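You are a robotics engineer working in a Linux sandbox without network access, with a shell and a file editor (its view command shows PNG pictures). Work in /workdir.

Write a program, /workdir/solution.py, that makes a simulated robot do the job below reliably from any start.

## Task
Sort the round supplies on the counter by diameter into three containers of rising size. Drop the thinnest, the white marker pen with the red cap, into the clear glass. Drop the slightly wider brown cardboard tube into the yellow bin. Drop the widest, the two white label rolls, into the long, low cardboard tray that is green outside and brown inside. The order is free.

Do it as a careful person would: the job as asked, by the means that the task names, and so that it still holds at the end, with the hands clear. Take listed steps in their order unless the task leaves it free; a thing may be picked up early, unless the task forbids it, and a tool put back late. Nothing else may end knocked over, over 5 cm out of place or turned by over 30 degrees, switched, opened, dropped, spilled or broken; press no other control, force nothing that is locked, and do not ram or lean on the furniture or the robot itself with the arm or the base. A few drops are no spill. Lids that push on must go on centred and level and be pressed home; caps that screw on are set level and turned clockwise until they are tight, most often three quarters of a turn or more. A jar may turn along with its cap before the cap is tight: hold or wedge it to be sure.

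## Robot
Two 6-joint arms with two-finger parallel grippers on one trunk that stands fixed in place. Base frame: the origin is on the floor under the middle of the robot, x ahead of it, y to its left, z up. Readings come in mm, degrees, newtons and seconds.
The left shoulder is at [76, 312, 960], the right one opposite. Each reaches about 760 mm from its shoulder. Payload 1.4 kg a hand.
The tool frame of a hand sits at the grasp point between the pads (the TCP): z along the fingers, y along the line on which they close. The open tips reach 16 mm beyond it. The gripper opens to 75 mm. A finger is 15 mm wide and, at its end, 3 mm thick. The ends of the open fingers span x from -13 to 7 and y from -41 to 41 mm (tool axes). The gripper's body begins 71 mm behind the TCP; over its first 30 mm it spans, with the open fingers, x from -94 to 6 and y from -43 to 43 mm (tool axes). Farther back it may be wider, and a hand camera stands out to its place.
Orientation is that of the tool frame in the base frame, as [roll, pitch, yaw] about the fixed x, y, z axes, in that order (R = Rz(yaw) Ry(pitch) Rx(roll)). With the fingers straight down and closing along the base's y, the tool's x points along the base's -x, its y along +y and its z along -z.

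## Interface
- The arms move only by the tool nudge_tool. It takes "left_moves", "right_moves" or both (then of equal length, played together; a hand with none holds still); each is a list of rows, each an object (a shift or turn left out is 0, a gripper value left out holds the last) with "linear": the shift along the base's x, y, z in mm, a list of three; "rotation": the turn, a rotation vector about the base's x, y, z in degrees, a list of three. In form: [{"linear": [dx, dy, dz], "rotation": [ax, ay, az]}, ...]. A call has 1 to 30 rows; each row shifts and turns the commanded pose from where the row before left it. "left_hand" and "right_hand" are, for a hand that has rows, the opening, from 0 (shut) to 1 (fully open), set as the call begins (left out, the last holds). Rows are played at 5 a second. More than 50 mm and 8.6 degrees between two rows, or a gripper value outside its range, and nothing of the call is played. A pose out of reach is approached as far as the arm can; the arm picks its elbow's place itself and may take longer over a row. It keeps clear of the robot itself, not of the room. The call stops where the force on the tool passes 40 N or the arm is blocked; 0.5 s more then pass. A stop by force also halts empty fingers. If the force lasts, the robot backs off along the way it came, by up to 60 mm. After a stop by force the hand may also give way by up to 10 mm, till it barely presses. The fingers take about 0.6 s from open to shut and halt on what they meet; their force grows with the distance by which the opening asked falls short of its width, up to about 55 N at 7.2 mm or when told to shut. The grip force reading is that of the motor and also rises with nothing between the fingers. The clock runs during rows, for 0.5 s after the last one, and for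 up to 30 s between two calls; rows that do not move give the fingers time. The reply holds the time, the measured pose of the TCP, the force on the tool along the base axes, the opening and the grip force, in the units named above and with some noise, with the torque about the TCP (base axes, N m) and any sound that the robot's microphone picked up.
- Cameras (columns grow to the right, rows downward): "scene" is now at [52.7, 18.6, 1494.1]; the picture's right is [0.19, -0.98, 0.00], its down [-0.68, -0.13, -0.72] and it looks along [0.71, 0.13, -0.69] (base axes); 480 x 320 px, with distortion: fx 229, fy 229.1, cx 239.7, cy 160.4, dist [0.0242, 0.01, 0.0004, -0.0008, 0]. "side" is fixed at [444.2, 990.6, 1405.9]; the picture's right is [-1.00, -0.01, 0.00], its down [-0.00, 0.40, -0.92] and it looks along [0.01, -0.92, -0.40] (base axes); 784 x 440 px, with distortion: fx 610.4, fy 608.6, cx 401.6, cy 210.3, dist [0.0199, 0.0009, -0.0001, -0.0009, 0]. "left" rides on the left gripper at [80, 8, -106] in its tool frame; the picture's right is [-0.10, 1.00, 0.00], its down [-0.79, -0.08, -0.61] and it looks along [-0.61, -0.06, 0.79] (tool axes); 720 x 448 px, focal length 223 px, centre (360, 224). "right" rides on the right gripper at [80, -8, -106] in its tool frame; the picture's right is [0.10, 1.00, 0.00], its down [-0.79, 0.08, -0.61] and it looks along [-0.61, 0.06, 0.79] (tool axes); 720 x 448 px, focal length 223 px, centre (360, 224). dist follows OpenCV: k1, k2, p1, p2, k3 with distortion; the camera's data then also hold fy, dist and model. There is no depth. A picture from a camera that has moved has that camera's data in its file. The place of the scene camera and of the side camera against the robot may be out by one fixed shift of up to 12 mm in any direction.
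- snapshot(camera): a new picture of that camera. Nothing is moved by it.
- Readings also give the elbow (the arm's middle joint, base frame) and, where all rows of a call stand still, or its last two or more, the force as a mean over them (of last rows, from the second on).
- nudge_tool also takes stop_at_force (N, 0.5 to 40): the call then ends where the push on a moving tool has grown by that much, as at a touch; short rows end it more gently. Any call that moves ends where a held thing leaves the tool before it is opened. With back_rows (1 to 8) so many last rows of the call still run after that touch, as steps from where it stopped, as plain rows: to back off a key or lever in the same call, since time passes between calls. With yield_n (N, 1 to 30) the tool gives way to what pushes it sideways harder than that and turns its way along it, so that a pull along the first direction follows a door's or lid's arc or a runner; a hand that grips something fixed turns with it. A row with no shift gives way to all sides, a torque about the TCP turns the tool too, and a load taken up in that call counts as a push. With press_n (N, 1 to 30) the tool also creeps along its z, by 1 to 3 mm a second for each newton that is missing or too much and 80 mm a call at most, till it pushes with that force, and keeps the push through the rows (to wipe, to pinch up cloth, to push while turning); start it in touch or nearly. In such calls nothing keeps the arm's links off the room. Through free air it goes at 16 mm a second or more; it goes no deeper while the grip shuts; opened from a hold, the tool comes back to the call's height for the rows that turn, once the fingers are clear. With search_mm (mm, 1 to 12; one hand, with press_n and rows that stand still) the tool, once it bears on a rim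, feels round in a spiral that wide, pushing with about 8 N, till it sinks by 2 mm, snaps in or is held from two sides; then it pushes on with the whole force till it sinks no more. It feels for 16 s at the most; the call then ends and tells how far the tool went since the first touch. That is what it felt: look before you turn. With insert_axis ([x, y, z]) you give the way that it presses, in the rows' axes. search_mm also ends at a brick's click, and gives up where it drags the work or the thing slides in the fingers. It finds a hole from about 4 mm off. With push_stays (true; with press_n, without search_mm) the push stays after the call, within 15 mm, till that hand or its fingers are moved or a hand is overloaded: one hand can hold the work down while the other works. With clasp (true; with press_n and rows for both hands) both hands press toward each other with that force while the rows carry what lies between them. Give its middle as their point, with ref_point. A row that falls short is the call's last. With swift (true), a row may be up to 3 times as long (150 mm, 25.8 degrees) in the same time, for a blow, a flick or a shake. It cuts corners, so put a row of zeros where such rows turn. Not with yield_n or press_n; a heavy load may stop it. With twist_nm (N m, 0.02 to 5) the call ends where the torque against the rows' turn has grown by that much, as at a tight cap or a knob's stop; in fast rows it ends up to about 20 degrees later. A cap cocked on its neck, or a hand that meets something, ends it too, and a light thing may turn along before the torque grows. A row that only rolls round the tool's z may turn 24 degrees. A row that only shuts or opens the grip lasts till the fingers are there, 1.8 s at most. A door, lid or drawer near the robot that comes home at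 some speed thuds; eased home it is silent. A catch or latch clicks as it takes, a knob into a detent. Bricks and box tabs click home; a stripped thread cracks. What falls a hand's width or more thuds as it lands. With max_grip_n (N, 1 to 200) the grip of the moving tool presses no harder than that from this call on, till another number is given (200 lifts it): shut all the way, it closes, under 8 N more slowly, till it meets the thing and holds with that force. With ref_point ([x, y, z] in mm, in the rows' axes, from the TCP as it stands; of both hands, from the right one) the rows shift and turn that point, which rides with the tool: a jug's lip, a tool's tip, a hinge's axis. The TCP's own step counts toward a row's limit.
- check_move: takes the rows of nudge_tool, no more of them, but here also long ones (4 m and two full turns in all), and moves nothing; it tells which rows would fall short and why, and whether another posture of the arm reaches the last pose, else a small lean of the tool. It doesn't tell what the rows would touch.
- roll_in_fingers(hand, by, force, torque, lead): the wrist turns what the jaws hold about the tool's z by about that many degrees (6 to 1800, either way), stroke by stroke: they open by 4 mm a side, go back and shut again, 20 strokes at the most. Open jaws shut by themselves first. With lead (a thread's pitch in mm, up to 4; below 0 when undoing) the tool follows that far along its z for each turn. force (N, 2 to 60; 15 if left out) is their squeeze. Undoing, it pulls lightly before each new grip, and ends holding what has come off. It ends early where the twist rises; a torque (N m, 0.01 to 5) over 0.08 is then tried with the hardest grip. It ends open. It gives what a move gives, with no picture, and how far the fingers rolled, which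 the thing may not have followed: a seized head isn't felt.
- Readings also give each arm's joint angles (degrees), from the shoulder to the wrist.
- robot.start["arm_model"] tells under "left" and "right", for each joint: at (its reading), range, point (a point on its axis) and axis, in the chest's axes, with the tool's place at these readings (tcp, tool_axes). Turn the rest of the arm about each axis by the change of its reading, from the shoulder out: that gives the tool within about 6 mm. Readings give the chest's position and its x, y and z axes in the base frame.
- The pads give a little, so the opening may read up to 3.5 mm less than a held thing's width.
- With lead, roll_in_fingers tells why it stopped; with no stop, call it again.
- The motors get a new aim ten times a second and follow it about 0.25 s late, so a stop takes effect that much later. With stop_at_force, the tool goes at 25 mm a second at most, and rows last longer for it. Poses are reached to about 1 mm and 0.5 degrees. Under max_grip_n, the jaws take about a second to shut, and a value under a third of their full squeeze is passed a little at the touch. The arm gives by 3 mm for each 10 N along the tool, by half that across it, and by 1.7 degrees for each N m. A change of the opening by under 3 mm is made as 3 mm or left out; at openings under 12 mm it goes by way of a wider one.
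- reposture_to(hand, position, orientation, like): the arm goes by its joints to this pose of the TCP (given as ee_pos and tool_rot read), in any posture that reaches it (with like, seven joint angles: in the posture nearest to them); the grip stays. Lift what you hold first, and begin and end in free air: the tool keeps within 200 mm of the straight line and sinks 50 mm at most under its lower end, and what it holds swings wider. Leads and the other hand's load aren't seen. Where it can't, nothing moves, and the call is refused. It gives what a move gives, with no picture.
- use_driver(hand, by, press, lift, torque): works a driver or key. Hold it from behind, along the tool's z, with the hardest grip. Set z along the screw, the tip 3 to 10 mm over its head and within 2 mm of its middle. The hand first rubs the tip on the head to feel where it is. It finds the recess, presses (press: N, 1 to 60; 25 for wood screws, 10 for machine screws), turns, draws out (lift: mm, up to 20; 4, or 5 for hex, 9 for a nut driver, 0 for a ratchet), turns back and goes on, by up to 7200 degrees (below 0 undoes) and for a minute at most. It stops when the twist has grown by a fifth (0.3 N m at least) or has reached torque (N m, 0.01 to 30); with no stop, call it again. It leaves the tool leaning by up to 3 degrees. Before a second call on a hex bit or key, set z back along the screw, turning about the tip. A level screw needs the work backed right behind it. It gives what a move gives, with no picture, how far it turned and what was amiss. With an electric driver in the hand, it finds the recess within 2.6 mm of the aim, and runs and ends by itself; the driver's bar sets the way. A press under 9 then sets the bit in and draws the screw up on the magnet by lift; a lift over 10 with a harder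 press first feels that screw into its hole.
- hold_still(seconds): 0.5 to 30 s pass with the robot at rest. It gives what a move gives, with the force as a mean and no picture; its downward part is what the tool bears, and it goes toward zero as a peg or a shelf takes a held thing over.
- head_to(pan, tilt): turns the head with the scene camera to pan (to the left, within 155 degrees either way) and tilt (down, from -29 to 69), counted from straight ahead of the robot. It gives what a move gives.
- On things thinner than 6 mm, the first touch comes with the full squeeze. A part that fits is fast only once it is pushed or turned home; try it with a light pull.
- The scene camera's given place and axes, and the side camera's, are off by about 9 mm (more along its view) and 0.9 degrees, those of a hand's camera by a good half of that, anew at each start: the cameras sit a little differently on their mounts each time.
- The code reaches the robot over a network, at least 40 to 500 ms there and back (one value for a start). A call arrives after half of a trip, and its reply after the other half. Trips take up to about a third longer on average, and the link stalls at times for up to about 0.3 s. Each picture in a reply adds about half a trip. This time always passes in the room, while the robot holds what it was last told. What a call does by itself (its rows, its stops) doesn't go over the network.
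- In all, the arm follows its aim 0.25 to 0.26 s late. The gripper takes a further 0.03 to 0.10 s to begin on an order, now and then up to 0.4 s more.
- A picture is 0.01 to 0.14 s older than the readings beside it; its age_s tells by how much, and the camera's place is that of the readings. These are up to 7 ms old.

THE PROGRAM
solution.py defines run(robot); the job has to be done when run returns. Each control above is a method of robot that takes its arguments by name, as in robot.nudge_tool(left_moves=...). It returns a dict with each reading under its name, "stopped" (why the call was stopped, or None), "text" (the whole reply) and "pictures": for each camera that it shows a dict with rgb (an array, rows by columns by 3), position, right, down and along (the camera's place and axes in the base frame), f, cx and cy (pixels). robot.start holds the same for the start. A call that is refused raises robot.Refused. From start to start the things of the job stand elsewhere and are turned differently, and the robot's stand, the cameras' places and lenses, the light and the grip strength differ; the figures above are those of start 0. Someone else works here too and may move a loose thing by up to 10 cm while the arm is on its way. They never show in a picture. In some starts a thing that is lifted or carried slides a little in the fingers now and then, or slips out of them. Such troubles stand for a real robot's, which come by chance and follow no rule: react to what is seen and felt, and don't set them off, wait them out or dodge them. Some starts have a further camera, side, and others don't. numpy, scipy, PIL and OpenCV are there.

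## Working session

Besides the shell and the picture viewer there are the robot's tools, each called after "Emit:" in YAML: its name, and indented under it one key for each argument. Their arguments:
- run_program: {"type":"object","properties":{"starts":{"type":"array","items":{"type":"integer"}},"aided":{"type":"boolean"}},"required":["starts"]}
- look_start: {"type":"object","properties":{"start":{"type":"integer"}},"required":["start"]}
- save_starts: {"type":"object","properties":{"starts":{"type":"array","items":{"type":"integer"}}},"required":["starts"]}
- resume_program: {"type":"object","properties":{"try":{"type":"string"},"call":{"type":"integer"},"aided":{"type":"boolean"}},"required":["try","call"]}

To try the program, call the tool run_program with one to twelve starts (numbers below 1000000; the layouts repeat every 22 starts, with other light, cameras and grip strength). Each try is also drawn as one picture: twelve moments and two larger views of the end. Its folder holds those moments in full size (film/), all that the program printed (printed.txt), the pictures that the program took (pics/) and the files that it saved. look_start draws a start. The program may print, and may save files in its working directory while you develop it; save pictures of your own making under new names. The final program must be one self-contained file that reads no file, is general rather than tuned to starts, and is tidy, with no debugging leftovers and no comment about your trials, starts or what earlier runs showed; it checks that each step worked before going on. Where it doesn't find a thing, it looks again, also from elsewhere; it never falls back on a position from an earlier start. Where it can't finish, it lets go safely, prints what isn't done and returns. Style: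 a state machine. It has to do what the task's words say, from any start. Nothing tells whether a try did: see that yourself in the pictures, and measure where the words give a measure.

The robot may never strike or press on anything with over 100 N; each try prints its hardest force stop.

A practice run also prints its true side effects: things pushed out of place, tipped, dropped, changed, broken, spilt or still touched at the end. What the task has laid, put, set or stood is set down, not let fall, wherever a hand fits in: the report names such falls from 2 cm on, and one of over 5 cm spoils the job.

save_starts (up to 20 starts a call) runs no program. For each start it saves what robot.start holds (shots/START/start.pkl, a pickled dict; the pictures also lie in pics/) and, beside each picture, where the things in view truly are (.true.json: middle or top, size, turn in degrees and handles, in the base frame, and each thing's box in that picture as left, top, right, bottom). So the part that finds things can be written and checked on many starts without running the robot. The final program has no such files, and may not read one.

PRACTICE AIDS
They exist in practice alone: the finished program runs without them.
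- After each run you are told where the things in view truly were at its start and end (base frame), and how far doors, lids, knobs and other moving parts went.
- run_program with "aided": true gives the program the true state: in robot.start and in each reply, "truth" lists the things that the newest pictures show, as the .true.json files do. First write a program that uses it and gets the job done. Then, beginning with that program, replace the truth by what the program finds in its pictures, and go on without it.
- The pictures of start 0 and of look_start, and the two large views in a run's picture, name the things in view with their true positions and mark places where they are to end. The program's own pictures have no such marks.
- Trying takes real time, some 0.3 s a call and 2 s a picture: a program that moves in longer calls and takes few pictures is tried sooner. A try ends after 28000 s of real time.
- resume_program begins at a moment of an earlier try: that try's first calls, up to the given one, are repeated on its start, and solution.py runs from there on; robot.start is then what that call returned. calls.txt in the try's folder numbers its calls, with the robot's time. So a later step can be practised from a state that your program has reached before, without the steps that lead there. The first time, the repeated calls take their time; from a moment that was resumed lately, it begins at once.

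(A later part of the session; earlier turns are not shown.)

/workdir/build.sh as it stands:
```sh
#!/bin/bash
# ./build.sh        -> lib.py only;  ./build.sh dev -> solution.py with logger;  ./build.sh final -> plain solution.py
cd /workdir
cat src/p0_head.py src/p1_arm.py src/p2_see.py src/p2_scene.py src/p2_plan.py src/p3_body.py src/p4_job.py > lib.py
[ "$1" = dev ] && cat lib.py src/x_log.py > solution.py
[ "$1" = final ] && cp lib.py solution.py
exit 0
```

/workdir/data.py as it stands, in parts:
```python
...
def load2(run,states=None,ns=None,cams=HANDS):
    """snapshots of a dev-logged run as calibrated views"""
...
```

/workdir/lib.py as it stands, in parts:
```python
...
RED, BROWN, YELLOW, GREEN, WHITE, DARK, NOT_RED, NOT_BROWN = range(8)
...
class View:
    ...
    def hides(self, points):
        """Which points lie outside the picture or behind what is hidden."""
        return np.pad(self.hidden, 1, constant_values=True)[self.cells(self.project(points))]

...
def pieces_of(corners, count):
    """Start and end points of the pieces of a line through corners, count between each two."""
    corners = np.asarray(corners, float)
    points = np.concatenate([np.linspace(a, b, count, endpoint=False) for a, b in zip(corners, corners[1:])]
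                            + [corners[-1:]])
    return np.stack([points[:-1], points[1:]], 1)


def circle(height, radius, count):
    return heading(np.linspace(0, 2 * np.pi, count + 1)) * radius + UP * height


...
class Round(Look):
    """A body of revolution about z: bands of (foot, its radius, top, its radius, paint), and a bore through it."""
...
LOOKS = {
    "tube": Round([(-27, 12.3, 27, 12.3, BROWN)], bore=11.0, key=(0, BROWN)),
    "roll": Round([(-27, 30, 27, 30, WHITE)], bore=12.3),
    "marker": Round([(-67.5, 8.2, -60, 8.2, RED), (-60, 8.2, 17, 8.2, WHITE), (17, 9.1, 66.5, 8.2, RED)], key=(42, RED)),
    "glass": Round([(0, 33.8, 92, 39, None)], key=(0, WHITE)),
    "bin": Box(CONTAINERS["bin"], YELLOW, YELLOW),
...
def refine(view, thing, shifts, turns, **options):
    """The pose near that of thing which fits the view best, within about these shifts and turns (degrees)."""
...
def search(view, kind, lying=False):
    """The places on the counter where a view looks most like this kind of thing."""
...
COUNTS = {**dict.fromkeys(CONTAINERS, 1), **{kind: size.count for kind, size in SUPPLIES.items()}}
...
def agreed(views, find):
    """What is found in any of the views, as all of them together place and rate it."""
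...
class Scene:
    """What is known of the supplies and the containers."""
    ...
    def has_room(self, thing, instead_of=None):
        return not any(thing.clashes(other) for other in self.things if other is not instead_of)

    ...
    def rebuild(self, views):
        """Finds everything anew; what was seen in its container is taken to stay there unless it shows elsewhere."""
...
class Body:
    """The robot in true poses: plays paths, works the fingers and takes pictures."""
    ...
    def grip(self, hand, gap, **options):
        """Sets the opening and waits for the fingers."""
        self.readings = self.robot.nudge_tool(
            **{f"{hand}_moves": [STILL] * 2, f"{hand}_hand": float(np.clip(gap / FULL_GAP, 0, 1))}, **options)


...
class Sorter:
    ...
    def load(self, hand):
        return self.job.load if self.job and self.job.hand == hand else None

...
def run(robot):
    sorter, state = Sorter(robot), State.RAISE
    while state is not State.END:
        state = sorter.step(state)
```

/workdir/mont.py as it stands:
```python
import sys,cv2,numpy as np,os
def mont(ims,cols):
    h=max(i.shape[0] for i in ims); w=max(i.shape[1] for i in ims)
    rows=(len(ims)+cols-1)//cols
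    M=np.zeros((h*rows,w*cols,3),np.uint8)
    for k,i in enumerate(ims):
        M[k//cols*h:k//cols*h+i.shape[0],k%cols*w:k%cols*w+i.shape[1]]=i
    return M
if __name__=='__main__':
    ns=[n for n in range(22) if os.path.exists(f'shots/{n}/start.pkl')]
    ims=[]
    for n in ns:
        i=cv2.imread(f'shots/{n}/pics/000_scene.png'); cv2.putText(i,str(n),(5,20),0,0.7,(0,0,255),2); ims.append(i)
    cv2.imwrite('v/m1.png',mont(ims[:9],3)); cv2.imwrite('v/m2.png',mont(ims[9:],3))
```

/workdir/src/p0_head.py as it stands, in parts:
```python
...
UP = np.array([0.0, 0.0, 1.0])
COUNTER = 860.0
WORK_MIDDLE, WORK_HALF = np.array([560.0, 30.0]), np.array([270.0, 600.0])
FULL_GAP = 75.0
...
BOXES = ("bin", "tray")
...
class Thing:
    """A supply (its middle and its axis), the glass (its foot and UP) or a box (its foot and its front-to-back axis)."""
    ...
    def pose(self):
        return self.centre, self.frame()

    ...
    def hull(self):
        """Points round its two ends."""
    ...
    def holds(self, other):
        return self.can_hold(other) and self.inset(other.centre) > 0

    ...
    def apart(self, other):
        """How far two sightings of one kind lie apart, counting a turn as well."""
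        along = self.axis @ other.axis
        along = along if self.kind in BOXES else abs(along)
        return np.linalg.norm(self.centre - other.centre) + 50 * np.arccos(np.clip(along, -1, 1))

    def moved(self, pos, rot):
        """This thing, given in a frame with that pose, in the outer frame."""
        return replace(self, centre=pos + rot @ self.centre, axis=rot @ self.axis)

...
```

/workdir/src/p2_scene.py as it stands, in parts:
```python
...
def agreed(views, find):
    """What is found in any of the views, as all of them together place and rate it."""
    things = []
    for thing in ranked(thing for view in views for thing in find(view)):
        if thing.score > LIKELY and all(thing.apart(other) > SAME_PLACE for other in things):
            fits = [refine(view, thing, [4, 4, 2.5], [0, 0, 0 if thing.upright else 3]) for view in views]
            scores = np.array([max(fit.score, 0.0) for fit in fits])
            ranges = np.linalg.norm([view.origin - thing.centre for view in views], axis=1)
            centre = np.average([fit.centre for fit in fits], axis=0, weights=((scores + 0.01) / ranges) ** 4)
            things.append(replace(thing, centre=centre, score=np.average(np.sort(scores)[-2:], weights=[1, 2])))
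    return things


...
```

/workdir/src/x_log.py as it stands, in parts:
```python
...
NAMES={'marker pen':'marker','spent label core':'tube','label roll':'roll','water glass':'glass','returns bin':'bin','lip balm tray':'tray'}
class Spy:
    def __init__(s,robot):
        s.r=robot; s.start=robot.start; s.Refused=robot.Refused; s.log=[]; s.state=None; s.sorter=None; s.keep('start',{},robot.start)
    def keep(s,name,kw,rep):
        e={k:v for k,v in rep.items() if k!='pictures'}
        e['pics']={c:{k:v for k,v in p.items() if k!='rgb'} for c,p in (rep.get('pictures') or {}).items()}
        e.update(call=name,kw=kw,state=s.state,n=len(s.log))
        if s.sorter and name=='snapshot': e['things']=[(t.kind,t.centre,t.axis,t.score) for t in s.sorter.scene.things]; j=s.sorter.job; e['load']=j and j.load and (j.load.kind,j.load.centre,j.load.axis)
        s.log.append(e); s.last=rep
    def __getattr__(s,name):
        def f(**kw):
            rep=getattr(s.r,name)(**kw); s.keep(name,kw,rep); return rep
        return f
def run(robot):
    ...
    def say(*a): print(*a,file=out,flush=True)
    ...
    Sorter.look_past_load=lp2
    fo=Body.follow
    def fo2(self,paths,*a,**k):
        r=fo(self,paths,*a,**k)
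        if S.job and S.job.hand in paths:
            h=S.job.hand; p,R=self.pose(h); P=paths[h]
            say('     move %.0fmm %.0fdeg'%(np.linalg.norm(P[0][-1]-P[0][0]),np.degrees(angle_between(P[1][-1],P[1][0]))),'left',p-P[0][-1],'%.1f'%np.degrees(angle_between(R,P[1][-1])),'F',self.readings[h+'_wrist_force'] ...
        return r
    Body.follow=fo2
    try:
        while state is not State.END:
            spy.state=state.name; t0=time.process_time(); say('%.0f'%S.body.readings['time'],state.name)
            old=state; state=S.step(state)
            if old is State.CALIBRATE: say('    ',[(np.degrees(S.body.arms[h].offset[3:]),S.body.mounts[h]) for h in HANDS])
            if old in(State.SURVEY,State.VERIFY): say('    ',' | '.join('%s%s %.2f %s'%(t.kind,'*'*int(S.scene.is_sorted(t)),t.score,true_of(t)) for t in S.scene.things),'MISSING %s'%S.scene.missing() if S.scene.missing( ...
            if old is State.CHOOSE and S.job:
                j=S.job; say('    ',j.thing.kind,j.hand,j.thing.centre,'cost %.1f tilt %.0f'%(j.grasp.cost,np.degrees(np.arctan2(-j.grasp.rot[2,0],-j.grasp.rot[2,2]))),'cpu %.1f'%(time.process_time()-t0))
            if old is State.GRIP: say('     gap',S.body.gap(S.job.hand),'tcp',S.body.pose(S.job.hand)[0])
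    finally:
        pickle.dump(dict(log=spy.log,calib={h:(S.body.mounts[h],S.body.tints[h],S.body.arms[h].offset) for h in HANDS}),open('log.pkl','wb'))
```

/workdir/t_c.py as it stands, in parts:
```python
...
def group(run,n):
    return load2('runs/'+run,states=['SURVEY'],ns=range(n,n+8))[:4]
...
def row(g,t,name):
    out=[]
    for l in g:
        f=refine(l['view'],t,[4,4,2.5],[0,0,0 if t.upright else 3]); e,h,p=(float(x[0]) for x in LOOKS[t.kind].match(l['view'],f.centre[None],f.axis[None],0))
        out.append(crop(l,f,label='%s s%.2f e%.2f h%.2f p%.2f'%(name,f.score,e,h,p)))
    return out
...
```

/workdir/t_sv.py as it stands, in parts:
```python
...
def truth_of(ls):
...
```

View /workdir/v/a.png

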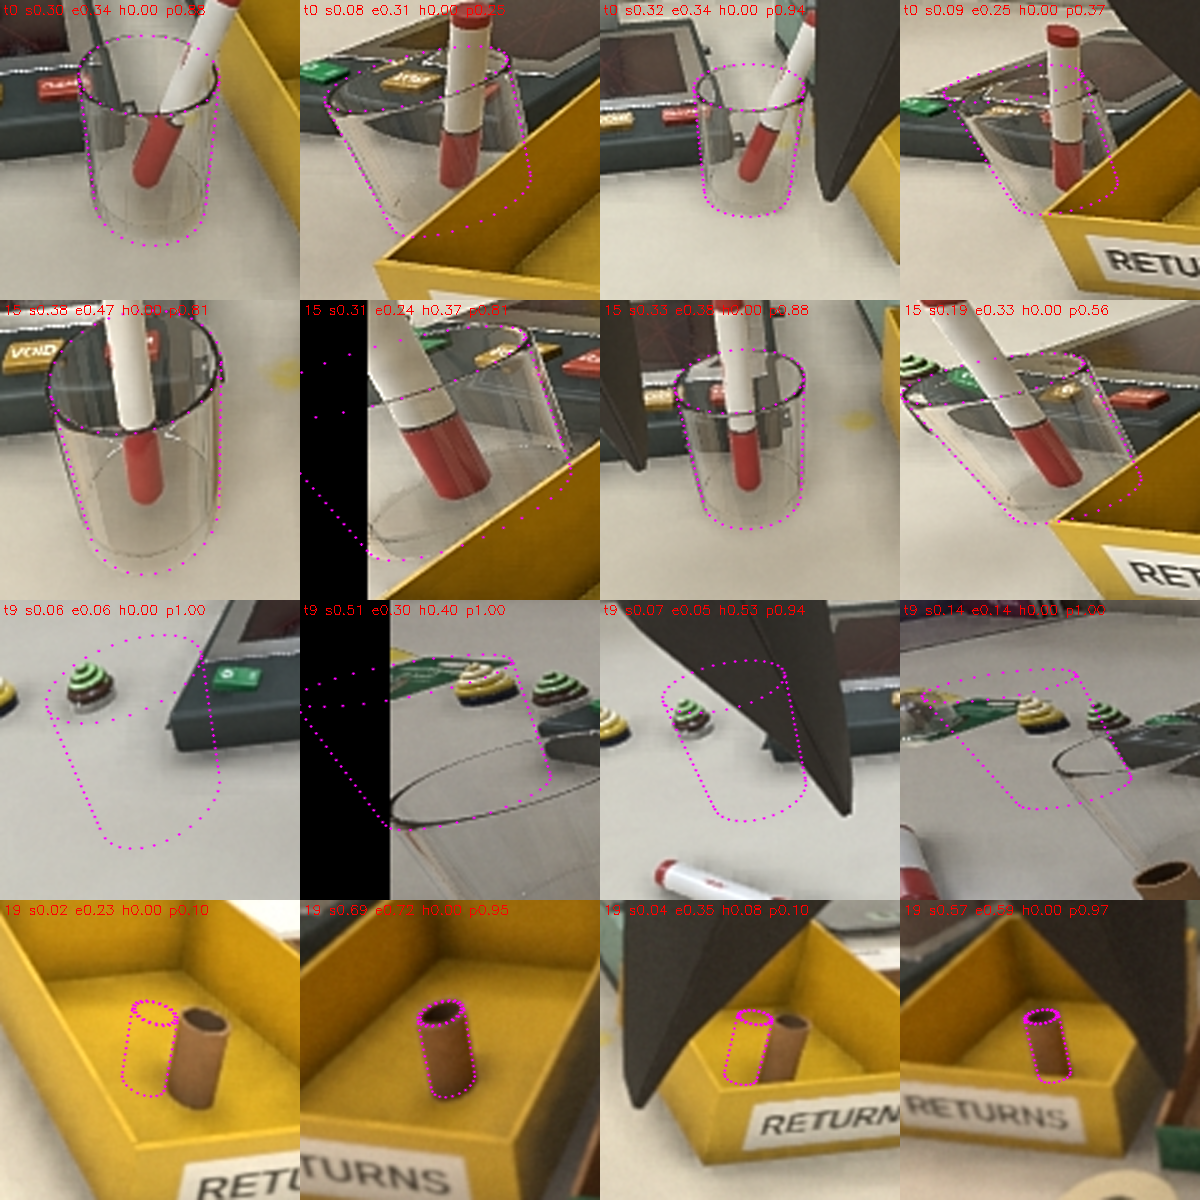

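```bash
cd /workdir && cat > t_pool.py <<'EOF'
from data import *
from t_sv import truth_of
import sys
from multiprocessing import Pool
cv2.setNumThreads(1)
def one(run):
    ls=load2(run,states=['SURVEY']); groups=[]; res=[]
    for l in ls:
        if groups and l['n']-groups[-1][-1]['n']<=4 and len(groups[-1])<4: groups[-1].append(l)
        else: groups.append([l])
    for g in groups:
        if len(g)<4: continue
        T=truth_of(g); views=[l['view'] for l in g]; sc=Scene(); sc.things=[copy(t) for t in g[0]['known']]; sc.rebuild(views)
        for kind in COUNTS:
            seen=[]
            for t in ranked(t for v in views for t in search(v,kind,kind=='marker')):
                if t.score>0.28 and all(t.apart(o)>18 for o in seen):
                    seen.append(t); fits=[refine(v,t,[4,4,2.5],[0,0,0 if t.upright else 3]) for v in views]
                    err=min([np.linalg.norm(t.centre-c) for k,c in T if k==kind] or [999])
                    res.append(dict(run=run[5:],n=g[0]['n'],kind=kind,first=t.score,err=err,room=sc.has_room(t),inbox=any(o.holds(t) for o in sc.things),s=np.array([f.score for f in fits]),hid=np.array([v.hides(t.hull()).mean() for v in views]),c=t.centre,
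                      full=any(k=='marker' and c[2]>900 for k,c in T)))
    return res
if __name__=='__main__':
    runs=sorted(sum((glob.glob('runs/'+a+'*') for a in sys.argv[1:]),[]))
    with Pool(2) as p: pickle.dump(sum(p.map(one,runs),[]),open('pool.pkl','wb'))
EOF
OMP_NUM_THREADS=1 OPENBLAS_NUM_THREADS=1 timeout 575 python t_pool.py 012 013; cat > t_pool2.py <<'EOF'
import pickle,numpy as np
R=pickle.load(open('pool.pkl','rb'))
def top(r): return np.sort(np.maximum(r['s'],0))[::-1]
rules={'w21':lambda r:(2*top(r)[0]+top(r)[1])/3,'mean2':lambda r:top(r)[:2].mean(),'geo':lambda r:np.sqrt(top(r)[0]*top(r)[1]),'geo21':lambda r:(top(r)[0]**2*top(r)[1])**(1/3)}
for kind in('glass','marker','tube','roll','bin','tray'):
    for name,f in rules.items():
        tr={};fa=[]
        for r in R:
            if r['kind']!=kind or (r['full'] and kind=='glass' and r['err']<25): continue
            if r['err']<18 and not r['inbox']:
                key=(r['run'],r['n'],round(r['c'][1]/200) if kind=='roll' else 0); tr[key]=max(tr.get(key,0),f(r))
            elif r['err']>35 and r['room']: fa.append(f(r))
        print('%-7s%-6s'%(kind,name),'true',len(tr),np.sort(list(tr.values()))[:6].round(2),'false',np.sort(fa)[::-1][:6].round(2))
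EOF
python t_pool2.py
```

```text
glass  w21    true 82 [0.4  0.4  0.42 0.42 0.43 0.43] false [0.39 0.39 0.38 0.38 0.38 0.36]
glass  mean2  true 82 [0.38 0.38 0.4  0.4  0.41 0.41] false [0.37 0.37 0.36 0.35 0.35 0.34]
glass  geo    true 82 [0.37 0.38 0.39 0.4  0.4  0.4 ] false [0.36 0.36 0.35 0.35 0.35 0.34]
glass  geo21  true 82 [0.4  0.4  0.4  0.42 0.43 0.43] false [0.39 0.38 0.37 0.36 0.35 0.35]
marker w21    true 82 [0.45 0.46 0.46 0.47 0.51 0.51] false [0.33 0.33 0.32 0.32 0.31 0.3 ]
marker mean2  true 82 [0.36 0.36 0.36 0.37 0.38 0.39] false [0.32 0.32 0.31 0.31 0.3  0.29]
marker geo    true 82 [0.   0.   0.   0.   0.19 0.22] false [0.32 0.32 0.31 0.3  0.29 0.29]
marker geo21  true 82 [0.   0.   0.   0.   0.29 0.31] false [0.33 0.33 0.32 0.32 0.31 0.3 ]
tube   w21    true 24 [0.67 0.74 0.79 0.8  0.8  0.8 ] false [0.64 0.55 0.36 0.36 0.35 0.35]
tube   mean2  true 24 [0.67 0.74 0.78 0.79 0.8  0.8 ] false [0.6  0.44 0.35 0.35 0.33 0.33]
tube   geo    true 24 [0.67 0.74 0.78 0.79 0.8  0.8 ] false [0.58 0.35 0.35 0.33 0.33 0.33]
tube   geo21  true 24 [0.67 0.74 0.79 0.8  0.8  0.8 ] false [0.63 0.37 0.36 0.36 0.34 0.34]
roll   w21    true 97 [0.49 0.5  0.51 0.51 0.52 0.52] false [0.3  0.29 0.28 0.28 0.27 0.27]
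roll   mean2  true 97 [0.37 0.38 0.39 0.39 0.39 0.4 ] false [0.3  0.26 0.26 0.26 0.26 0.26]
roll   geo    true 97 [0.1  0.11 0.12 0.13 0.15 0.18] false [0.3  0.26 0.25 0.25 0.25 0.25]
roll   geo21  true 97 [0.2  0.21 0.23 0.23 0.25 0.29] false [0.3  0.28 0.28 0.27 0.27 0.27]
bin    w21    true 102 [0.6  0.6  0.61 0.61 0.63 0.64] false []
bin    mean2  true 102 [0.59 0.6  0.61 0.61 0.62 0.62] false []
bin    geo    true 102 [0.59 0.6  0.61 0.61 0.62 0.62] false []
bin    geo21  true 102 [0.6  0.6  0.61 0.61 0.63 0.63] false []
tray   w21    true 102 [0.58 0.6  0.6  0.62 0.64 0.65] false []
tray   mean2  true 102 [0.57 0.58 0.58 0.61 0.62 0.63] false []
tray   geo    true 102 [0.57 0.57 0.58 0.61 0.61 0.61] false []
tray   geo21  true 102 [0.58 0.6  0.6  0.62 0.64 0.64] false []
```

```bash
cd /workdir && cat > t_c2.py <<'EOF'
from t_c import *
R=pickle.load(open('pool.pkl','rb'))
w=lambda r:(2*np.sort(r['s'])[-1]+np.sort(r['s'])[-2])/3
ims=[];done=set()
def add(r):
    g=group(r['run'],r['n']); t=Thing(r['kind'],r['c'],UP.copy()); rw=row(g,t,r['run'][-2:]); o=np.argsort(-r['s'])[:2]; ims.extend(rw[i] for i in o); print(r['run'],r['n'],r['kind'],r['c'].round(),r['s'].round(2),round(r['err']))
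for kind,sel,key,k in (('glass',lambda r:r['err']>35 and r['room'],lambda r:-w(r),3),('tube',lambda r:r['err']>35 and r['room'],lambda r:-w(r),1),('glass',lambda r:r['err']<8 and not r['full'],w,4)):
    c=0;done=set()
    for r in sorted((r for r in R if r['kind']==kind and sel(r)),key=key):
        if r['run'] not in done and c<k: done.add(r['run']); add(r); c+=1
cv2.imwrite('v/a.png',mont(ims,4))
EOF
python t_c2.py
```

```text
013_start20 61 glass [829. 180. 869.] [0.3  0.   0.44 0.  ] 180
012_start9 27 glass [646. 376. 859.] [0.05 0.51 0.07 0.14] 203
013_start19 115 glass [813. 488. 859.] [0.05 0.32 0.02 0.38] 294
013_start20 33 tube [708.  55. 878.] [ 0.02  0.73 -0.    0.46] 39
012_start0 97 glass [642. 154. 858.] [0.43 0.15 0.34 0.15] 3
012_start8 146 glass [630.  98. 860.] [0.49 0.27 0.25 0.2 ] 2
012_start4 91 glass [633. 148. 858.] [0.44 0.12 0.43 0.16] 4
013_start16 86 glass [585. 153. 860.] [0.5  0.17 0.41 0.07] 2
```

View /workdir/v/a.png

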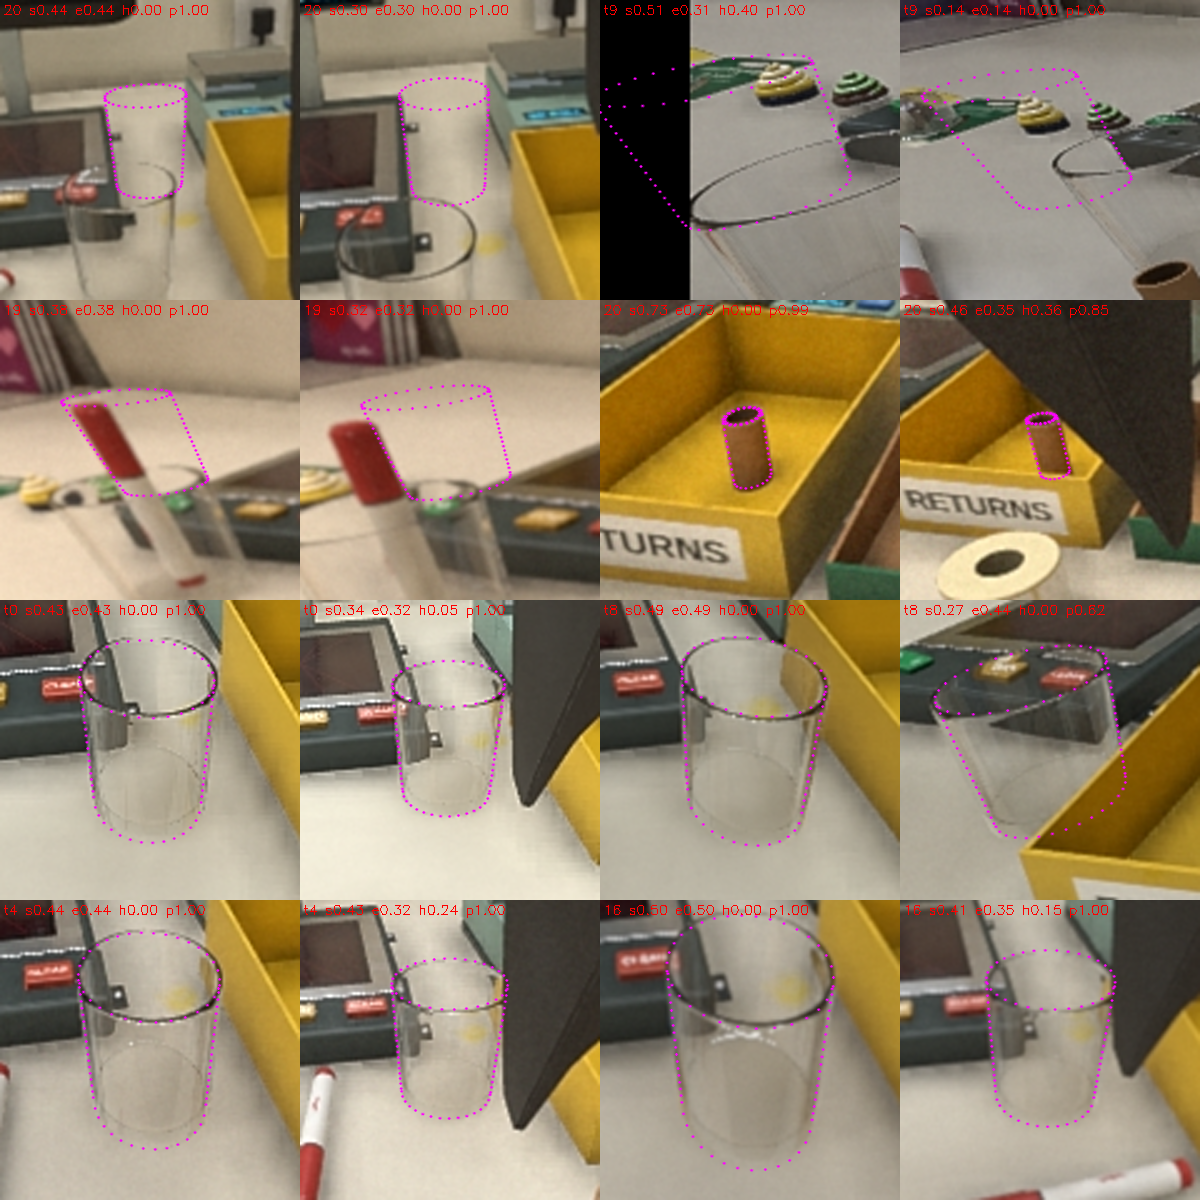

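```bash
cd /workdir && cat > t_gl.py <<'EOF'
from data import *
from t_sv import truth_of
import sys
from multiprocessing import Pool
cv2.setNumThreads(1)
class G(Round):
    def __init__(s,rings,foot=1.0,flank=1.0):
        Round.__init__(s,[(0,33.8,92,39,None)],key=(0,WHITE))
        s.extra=np.concatenate([pieces_of(circle(h,r,32),1) for h,r,w in rings]).astype(np.float32) if rings else np.zeros((0,2,3),np.float32)
        s.w=np.concatenate([np.full(32,w) for h,r,w in rings]) if rings else np.zeros(0); s.fw=foot; s.kw=flank
    def outline(s,eye,stride):
        P,sh=Round.outline(s,eye,stride); E=s.extra[::stride]; sh=sh.astype(np.float32); sh[:,:32//stride]*=s.fw; sh[:,64//stride:]*=s.kw
        return np.concatenate([P,np.broadcast_to(E,(len(eye),)+E.shape)],1),np.concatenate([sh,np.tile(s.w[::stride],(len(eye),1))],1)
V=eval(sys.argv[1])
def one(run):
    ls=load2(run,states=['SURVEY']); groups=[]; res=[]
    for l in ls:
        if groups and l['n']-groups[-1][-1]['n']<=4 and len(groups[-1])<4: groups[-1].append(l)
        else: groups.append([l])
    groups=[g for g in groups if len(g)==4]
    for g in (groups[0],groups[-1]):
        T=truth_of(g); views=[l['view'] for l in g]; c=[c for k,c in T if k=='glass'][0]; r=[]
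        sc=Scene(); sc.things=[t for t in groups[1][0]['known'] if t.kind in BOXES]
        for v in V:
            L.LOOKS['glass']=G(*v); L.LIKELY=0.24
            F=agreed(views,lambda v:search(v,'glass')); tr=ranked([f for f in F if np.linalg.norm(f.centre-c)<18])
            r.append((tr[0].score if tr else 0,max([f.score for f in F if np.linalg.norm(f.centre-c)>30 and sc.has_room(f)] or [0]),np.linalg.norm((tr[0].centre-c)[:2]) if tr else 99))
        res.append(r)
    return res
if __name__=='__main__':
    runs=sorted(glob.glob('runs/01[23]*'))
    with Pool(2) as p: R=np.array(p.map(one,runs))
    np.set_printoptions(precision=2,suppress=True,linewidth=200)
    for i,v in enumerate(V):
        a=R[:,:,i]; print(v,'\n   empty',np.sort(a[:,0,0])[:4],'%.2f'%a[:,0,0].mean(),'full',np.sort(a[:,1,0])[:4],'false',np.sort(a[...,1].ravel())[::-1][:4],'margin',np.sort(a[:,0,0]-a[:,0,1])[:3],np.sort(a[:,1,0]-a[:,1,1])[:3],'err %.1f'%np.median(a[...,2]))
EOF
time OMP_NUM_THREADS=1 OPENBLAS_NUM_THREADS=1 timeout 575 python t_gl.py "[([],),([(12,31,1)],),([(12,31,1)],0),([(92,37,1)],),([(92,37,1),(12,31,1)],),([],0),([(92,37,1)],0.5),([(92,39,1)],1)]"
```

```text
([],) 
   empty [0.42 0.45 0.47 0.49] 0.53 full [0.   0.37 0.4  0.41] false [0.5  0.38 0.36 0.36] margin [0.03 0.14 0.15] [-0.29  0.06  0.06] err 2.5
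([(12, 31, 1)],) 
   empty [0.37 0.4  0.41 0.43] 0.46 full [0.   0.3  0.33 0.33] false [0.35 0.33 0.32 0.31] margin [0.1  0.12 0.13] [-0.27  0.    0.01] err 2.3
([(12, 31, 1)], 0) 
   empty [0.35 0.38 0.4  0.43] 0.47 full [0. 0. 0. 0.] false [0.36 0.35 0.34 0.34] margin [0.08 0.12 0.12] [-0.35 -0.33 -0.31] err 3.5
([(92, 37, 1)],) 
   empty [0.41 0.45 0.45 0.49] 0.53 full [0. 0. 0. 0.] false [0.41 0.4  0.38 0.38] margin [0.09 0.1  0.11] [-0.4  -0.37 -0.36] err 3.4
([(92, 37, 1), (12, 31, 1)],) 
   empty [0.38 0.4  0.41 0.43] 0.48 full [0. 0. 0. 0.] false [0.37 0.36 0.35 0.34] margin [0.08 0.09 0.12] [-0.35 -0.33 -0.33] err 3.6
([], 0) 
   empty [0.41 0.48 0.48 0.49] 0.56 full [0. 0. 0. 0.] false [0.51 0.45 0.44 0.42] margin [0.06 0.1  0.12] [-0.45 -0.44 -0.39] err 3.3
([(92, 37, 1)], 0.5) 
   empty [0.   0.45 0.46 0.49] 0.52 full [0. 0. 0. 0.] false [0.44 0.4  0.4  0.39] margin [-0.34  0.09  0.11] [-0.44 -0.4  -0.4 ] err 3.9
([(92, 39, 1)], 1) 
   empty [0.45 0.45 0.47 0.48] 0.53 full [0. 0. 0. 0.] false [0.4  0.39 0.38 0.38] margin [0.11 0.11 0.13] [-0.4  -0.38 -0.36] err 2.3
real	3m2.717s
user	5m48.061s
sys	0m2.821s
```

```bash
cd /workdir && cat > t_gl2.py <<'EOF'
from t_c import *
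from multiprocessing import Pool
cv2.setNumThreads(1)
def one(run):
    ls=load2(run,states=['SURVEY'])[:4]; T=truth_of(ls); views=[l['view'] for l in ls]; c=[c for k,c in T if k=='glass'][0]
    F=ranked(agreed(views,lambda v:search(v,'glass'))); out=[]
    fa=[f for f in F if np.linalg.norm(f.centre-c)>30 and f.score>0.35]
    for f in fa: print(run,'true',c.round(),'%.2f'%F[0].score,'false',f.centre.round(),'%.2f'%f.score); out+=row(ls,f,run[-2:])
    return out
with Pool(2) as p: ims=sum(p.map(one,sorted(glob.glob('runs/01[23]*'))),[])
cv2.imwrite('v/a.png',mont(ims[:12],4))
EOF
OMP_NUM_THREADS=1 python t_gl2.py
```

```text
runs/013_start20 true [652. 214. 860.] 0.52 false [646. 353. 861.] 0.36
runs/012_start9 true [571. 187. 860.] 0.56 false [646. 386. 856.] 0.35
runs/013_start15 true [580. 239. 860.] 0.53 false [602. 279. 846.] 0.50
```

View /workdir/v/a.png

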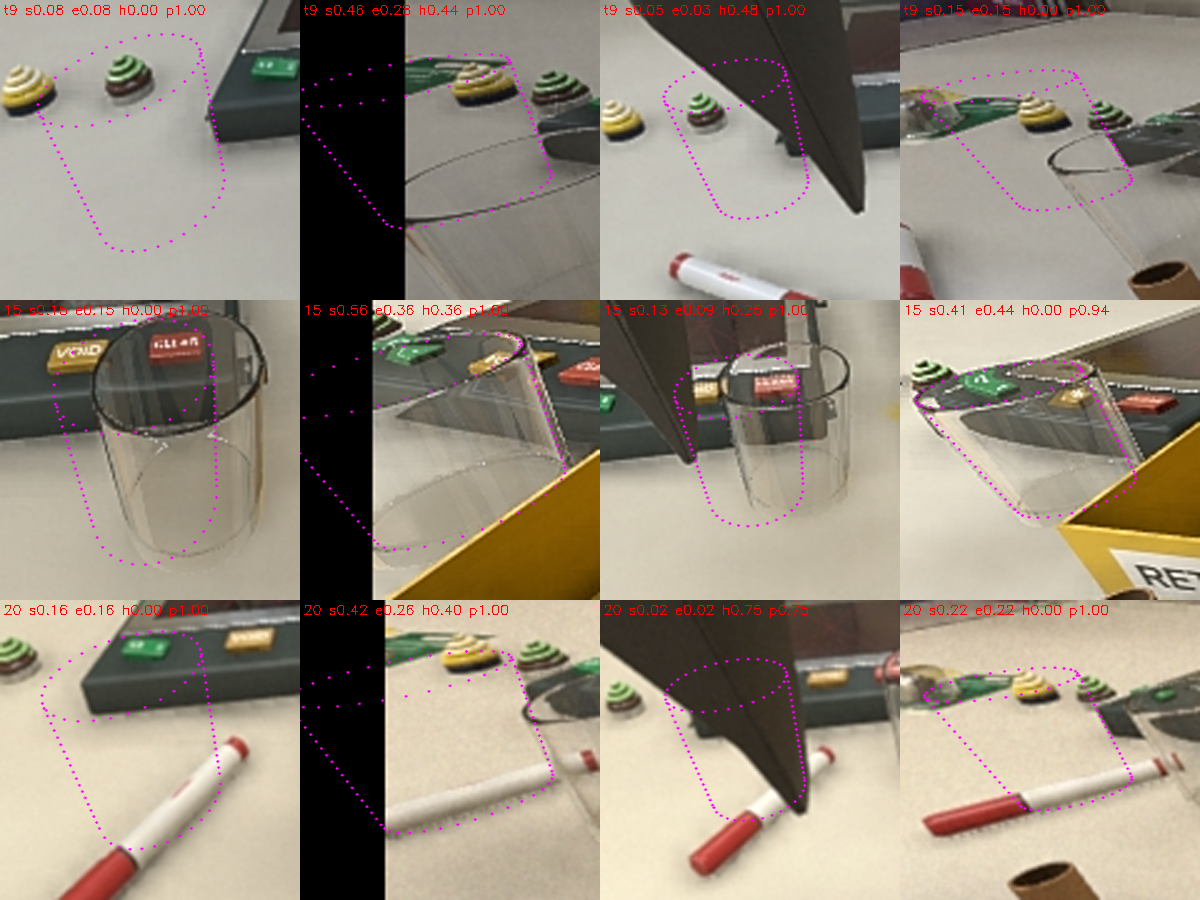

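```bash
cd /workdir && cat > t_pool2.py <<'EOF'
from data import *
R=pickle.load(open('pool.pkl','rb'))
O=np.array([l['view'].origin for l in load2('runs/013_start15',states=['SURVEY'])[:4]]); print(O.round())
def top(r): return np.sort(np.maximum(r['s'],0))[::-1]
def mk(a,b,c):
    def f(r):
        s=np.maximum(r['s'],0)+0.01; w=(1.001-r['hid'])**a/np.linalg.norm(O-r['c'],axis=1)**b*s**c
        return (w*s).sum()/w.sum()
    return f
rules={'w21':lambda r:(2*top(r)[0]+top(r)[1])/3}
for p in ((2,2,1),(2,4,1),(3,4,0),(4,4,1),(4,4,2),(4,6,1)): rules[str(p)]=mk(*p)
for kind in('glass','marker','tube','roll','bin','tray'):
    for name,f in rules.items():
        tr={};fa=[];full={}
        for r in R:
            if r['kind']!=kind: continue
            if r['err']<18:
                key=(r['run'],r['n'],round(r['c'][1]/100) if kind=='roll' else 0); d=full if r['inbox'] or (r['full'] and kind=='glass') else tr; d[key]=max(d.get(key,0),f(r))
            elif r['err']>28 and (r['room'] or kind=='glass'): fa.append(f(r))
        print('%-7s%-10s'%(kind,name),'true',np.sort(list(tr.values()))[:5].round(2),'in',np.sort(list(full.values()))[:3].round(2),'false',np.sort(fa)[::-1][:5].round(2))
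EOF
python t_pool2.py
```

```text
[[ 368.  207. 1137.]
 [ 382. -202. 1142.]
 [ 286.  227. 1115.]
 [ 297. -226. 1119.]]
glass  w21        true [0.4  0.4  0.42 0.42 0.43] in [0.37 0.4  0.41] false [0.5  0.48 0.45 0.43 0.39]
glass  (2, 2, 1)  true [0.36 0.36 0.38 0.39 0.39] in [0.35 0.39 0.4 ] false [0.46 0.39 0.38 0.38 0.37]
glass  (2, 4, 1)  true [0.38 0.38 0.4  0.41 0.41] in [0.37 0.39 0.41] false [0.47 0.39 0.37 0.37 0.36]
glass  (3, 4, 0)  true [0.34 0.34 0.36 0.36 0.36] in [0.34 0.36 0.36] false [0.47 0.38 0.32 0.32 0.3 ]
glass  (4, 4, 1)  true [0.38 0.38 0.4  0.4  0.41] in [0.37 0.39 0.4 ] false [0.47 0.4  0.37 0.37 0.36]
glass  (4, 4, 2)  true [0.4  0.4  0.42 0.43 0.43] in [0.37 0.39 0.41] false [0.47 0.41 0.39 0.38 0.38]
glass  (4, 6, 1)  true [0.4  0.4  0.42 0.42 0.42] in [0.38 0.39 0.4 ] false [0.48 0.4  0.37 0.36 0.36]
marker w21        true [0.45 0.46 0.46 0.47 0.51] in [] false [0.33 0.33 0.32 0.32 0.31]
marker (2, 2, 1)  true [0.56 0.57 0.57 0.58 0.58] in [] false [0.28 0.28 0.28 0.28 0.28]
marker (2, 4, 1)  true [0.56 0.58 0.59 0.59 0.59] in [] false [0.3  0.3  0.29 0.29 0.29]
marker (3, 4, 0)  true [0.56 0.57 0.57 0.58 0.58] in [] false [0.29 0.28 0.28 0.28 0.28]
marker (4, 4, 1)  true [0.57 0.58 0.58 0.59 0.59] in [] false [0.3  0.3  0.29 0.29 0.29]
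marker (4, 4, 2)  true [0.57 0.59 0.59 0.59 0.6 ] in [] false [0.32 0.31 0.3  0.3  0.3 ]
marker (4, 6, 1)  true [0.57 0.59 0.59 0.59 0.6 ] in [] false [0.31 0.31 0.3  0.3  0.3 ]
tube   w21        true [0.67 0.74 0.79 0.8  0.8 ] in [0.49 0.62 0.62] false [0.72 0.71 0.69 0.67 0.67]
tube   (2, 2, 1)  true [0.68 0.73 0.75 0.75 0.76] in [0.47 0.56 0.57] false [0.74 0.69 0.68 0.66 0.66]
tube   (2, 4, 1)  true [0.68 0.73 0.75 0.75 0.77] in [0.48 0.56 0.57] false [0.75 0.7  0.69 0.66 0.66]
tube   (3, 4, 0)  true [0.68 0.73 0.74 0.74 0.77] in [0.46 0.53 0.53] false [0.43 0.42 0.42 0.41 0.38]
tube   (4, 4, 1)  true [0.68 0.73 0.74 0.75 0.79] in [0.49 0.57 0.57] false [0.75 0.7  0.7  0.67 0.66]
tube   (4, 4, 2)  true [0.68 0.73 0.75 0.76 0.79] in [0.5  0.59 0.6 ] false [0.79 0.73 0.72 0.72 0.7 ]
tube   (4, 6, 1)  true [0.68 0.73 0.75 0.75 0.79] in [0.49 0.57 0.58] false [0.75 0.71 0.7  0.67 0.67]
roll   w21        true [0.49 0.5  0.51 0.51 0.52] in [0.68 0.68 0.72] false [0.3  0.29 0.28 0.28 0.27]
roll   (2, 2, 1)  true [0.64 0.65 0.69 0.69 0.69] in [0.65 0.65 0.69] false [0.24 0.23 0.23 0.23 0.22]
roll   (2, 4, 1)  true [0.65 0.66 0.68 0.69 0.69] in [0.66 0.67 0.71] false [0.25 0.25 0.23 0.21 0.2 ]
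roll   (3, 4, 0)  true [0.65 0.66 0.68 0.69 0.69] in [0.66 0.66 0.71] false [0.2  0.2  0.19 0.19 0.16]
roll   (4, 4, 1)  true [0.66 0.67 0.68 0.69 0.7 ] in [0.66 0.67 0.71] false [0.24 0.23 0.22 0.22 0.2 ]
roll   (4, 4, 2)  true [0.66 0.67 0.68 0.69 0.7 ] in [0.67 0.67 0.72] false [0.28 0.28 0.27 0.27 0.27]
roll   (4, 6, 1)  true [0.66 0.67 0.68 0.69 0.69] in [0.68 0.68 0.72] false [0.25 0.24 0.22 0.2  0.19]
bin    w21        true [0.6  0.6  0.61 0.61 0.63] in [] false []
bin    (2, 2, 1)  true [0.57 0.58 0.58 0.59 0.61] in [] false []
bin    (2, 4, 1)  true [0.57 0.58 0.59 0.6  0.61] in [] false []
bin    (3, 4, 0)  true [0.57 0.58 0.59 0.6  0.6 ] in [] false []
bin    (4, 4, 1)  true [0.59 0.6  0.6  0.61 0.62] in [] false []
bin    (4, 4, 2)  true [0.59 0.6  0.61 0.61 0.63] in [] false []
bin    (4, 6, 1)  true [0.59 0.6  0.6  0.61 0.62] in [] false []
tray   w21        true [0.58 0.6  0.6  0.62 0.64] in [] false []
tray   (2, 2, 1)  true [0.56 0.57 0.57 0.6  0.61] in [] false []
tray   (2, 4, 1)  true [0.58 0.58 0.58 0.61 0.62] in [] false []
tray   (3, 4, 0)  true [0.58 0.58 0.58 0.6  0.61] in [] false []
tray   (4, 4, 1)  true [0.59 0.59 0.59 0.63 0.63] in [] false []
tray   (4, 4, 2)  true [0.6  0.6  0.6  0.63 0.64] in [] false []
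tray   (4, 6, 1)  true [0.59 0.59 0.6  0.63 0.63] in [] false []
```

```bash
cd /workdir && python - <<'EOF'
p='src/p2_scene.py'; s=open(p).read()
a=s.index('            scores = np.array([max(fit.score'); b=s.index('    return things\n')
s=s[:a]+'''            scores = np.array([max(fit.score, 0.01) for fit in fits])
            trust = np.array([(1.01 - view.hides(thing.hull()).mean()) / np.linalg.norm(view.origin - thing.centre)
                              for view in views]) ** 4
            centre = np.average([fit.centre for fit in fits], axis=0, weights=trust * scores ** 4)
            things.append(replace(thing, centre=centre, score=np.average(scores, weights=trust * scores)))
'''+s[b:]
s=s.replace('"""What is found in any of the views, as all of them together place and rate it."""','"""What is found in any of the views, as all of them place and rate it; near, open views count the most."""')
open(p,'w').write(s)
p='src/p0_head.py'; s=open(p).read()
s=s.replace('np.array([560.0, 30.0]), np.array([270.0, 600.0])','np.array([545.0, 30.0]), np.array([255.0, 600.0])')
open(p,'w').write(s)
p='src/x_log.py'; s=open(p).read()
s=s.replace('''    Body.follow=fo2
''','''    Body.follow=fo2
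    rng=np.random.default_rng(int(abs(robot.start['left_ee_pos'][0]*10+robot.start['right_ee_pos'][1]*1000)))
    todo={k:rng.uniform(0.02,0.9) for k in DROP}
    def fo3(self,paths,*a,**k):
        j=S.job
        if j and j.load and spy.state=='CARRY' and j.thing.kind in todo:
            f=todo.pop(j.thing.kind); P=paths[j.hand]; n=max(int(f*len(P[0])),2)
            fo(self,{j.hand:(P[0][:n],P[1][:n])}); self.grip(j.hand,75.0); self.grip(j.hand,0.0)
            say('     INJECTED drop of',j.thing.kind,'at %.2f'%f,j.load.moved(*self.pose(j.hand)).centre); return False
        return fo2(self,paths,*a,**k)
    Body.follow=fo3
''').replace("class Spy:","DROP=['tube','roll','marker']\nclass Spy:")
open(p,'w').write(s)
EOF
./build.sh dev && python -c "import solution"
```

```text
(no output)
```

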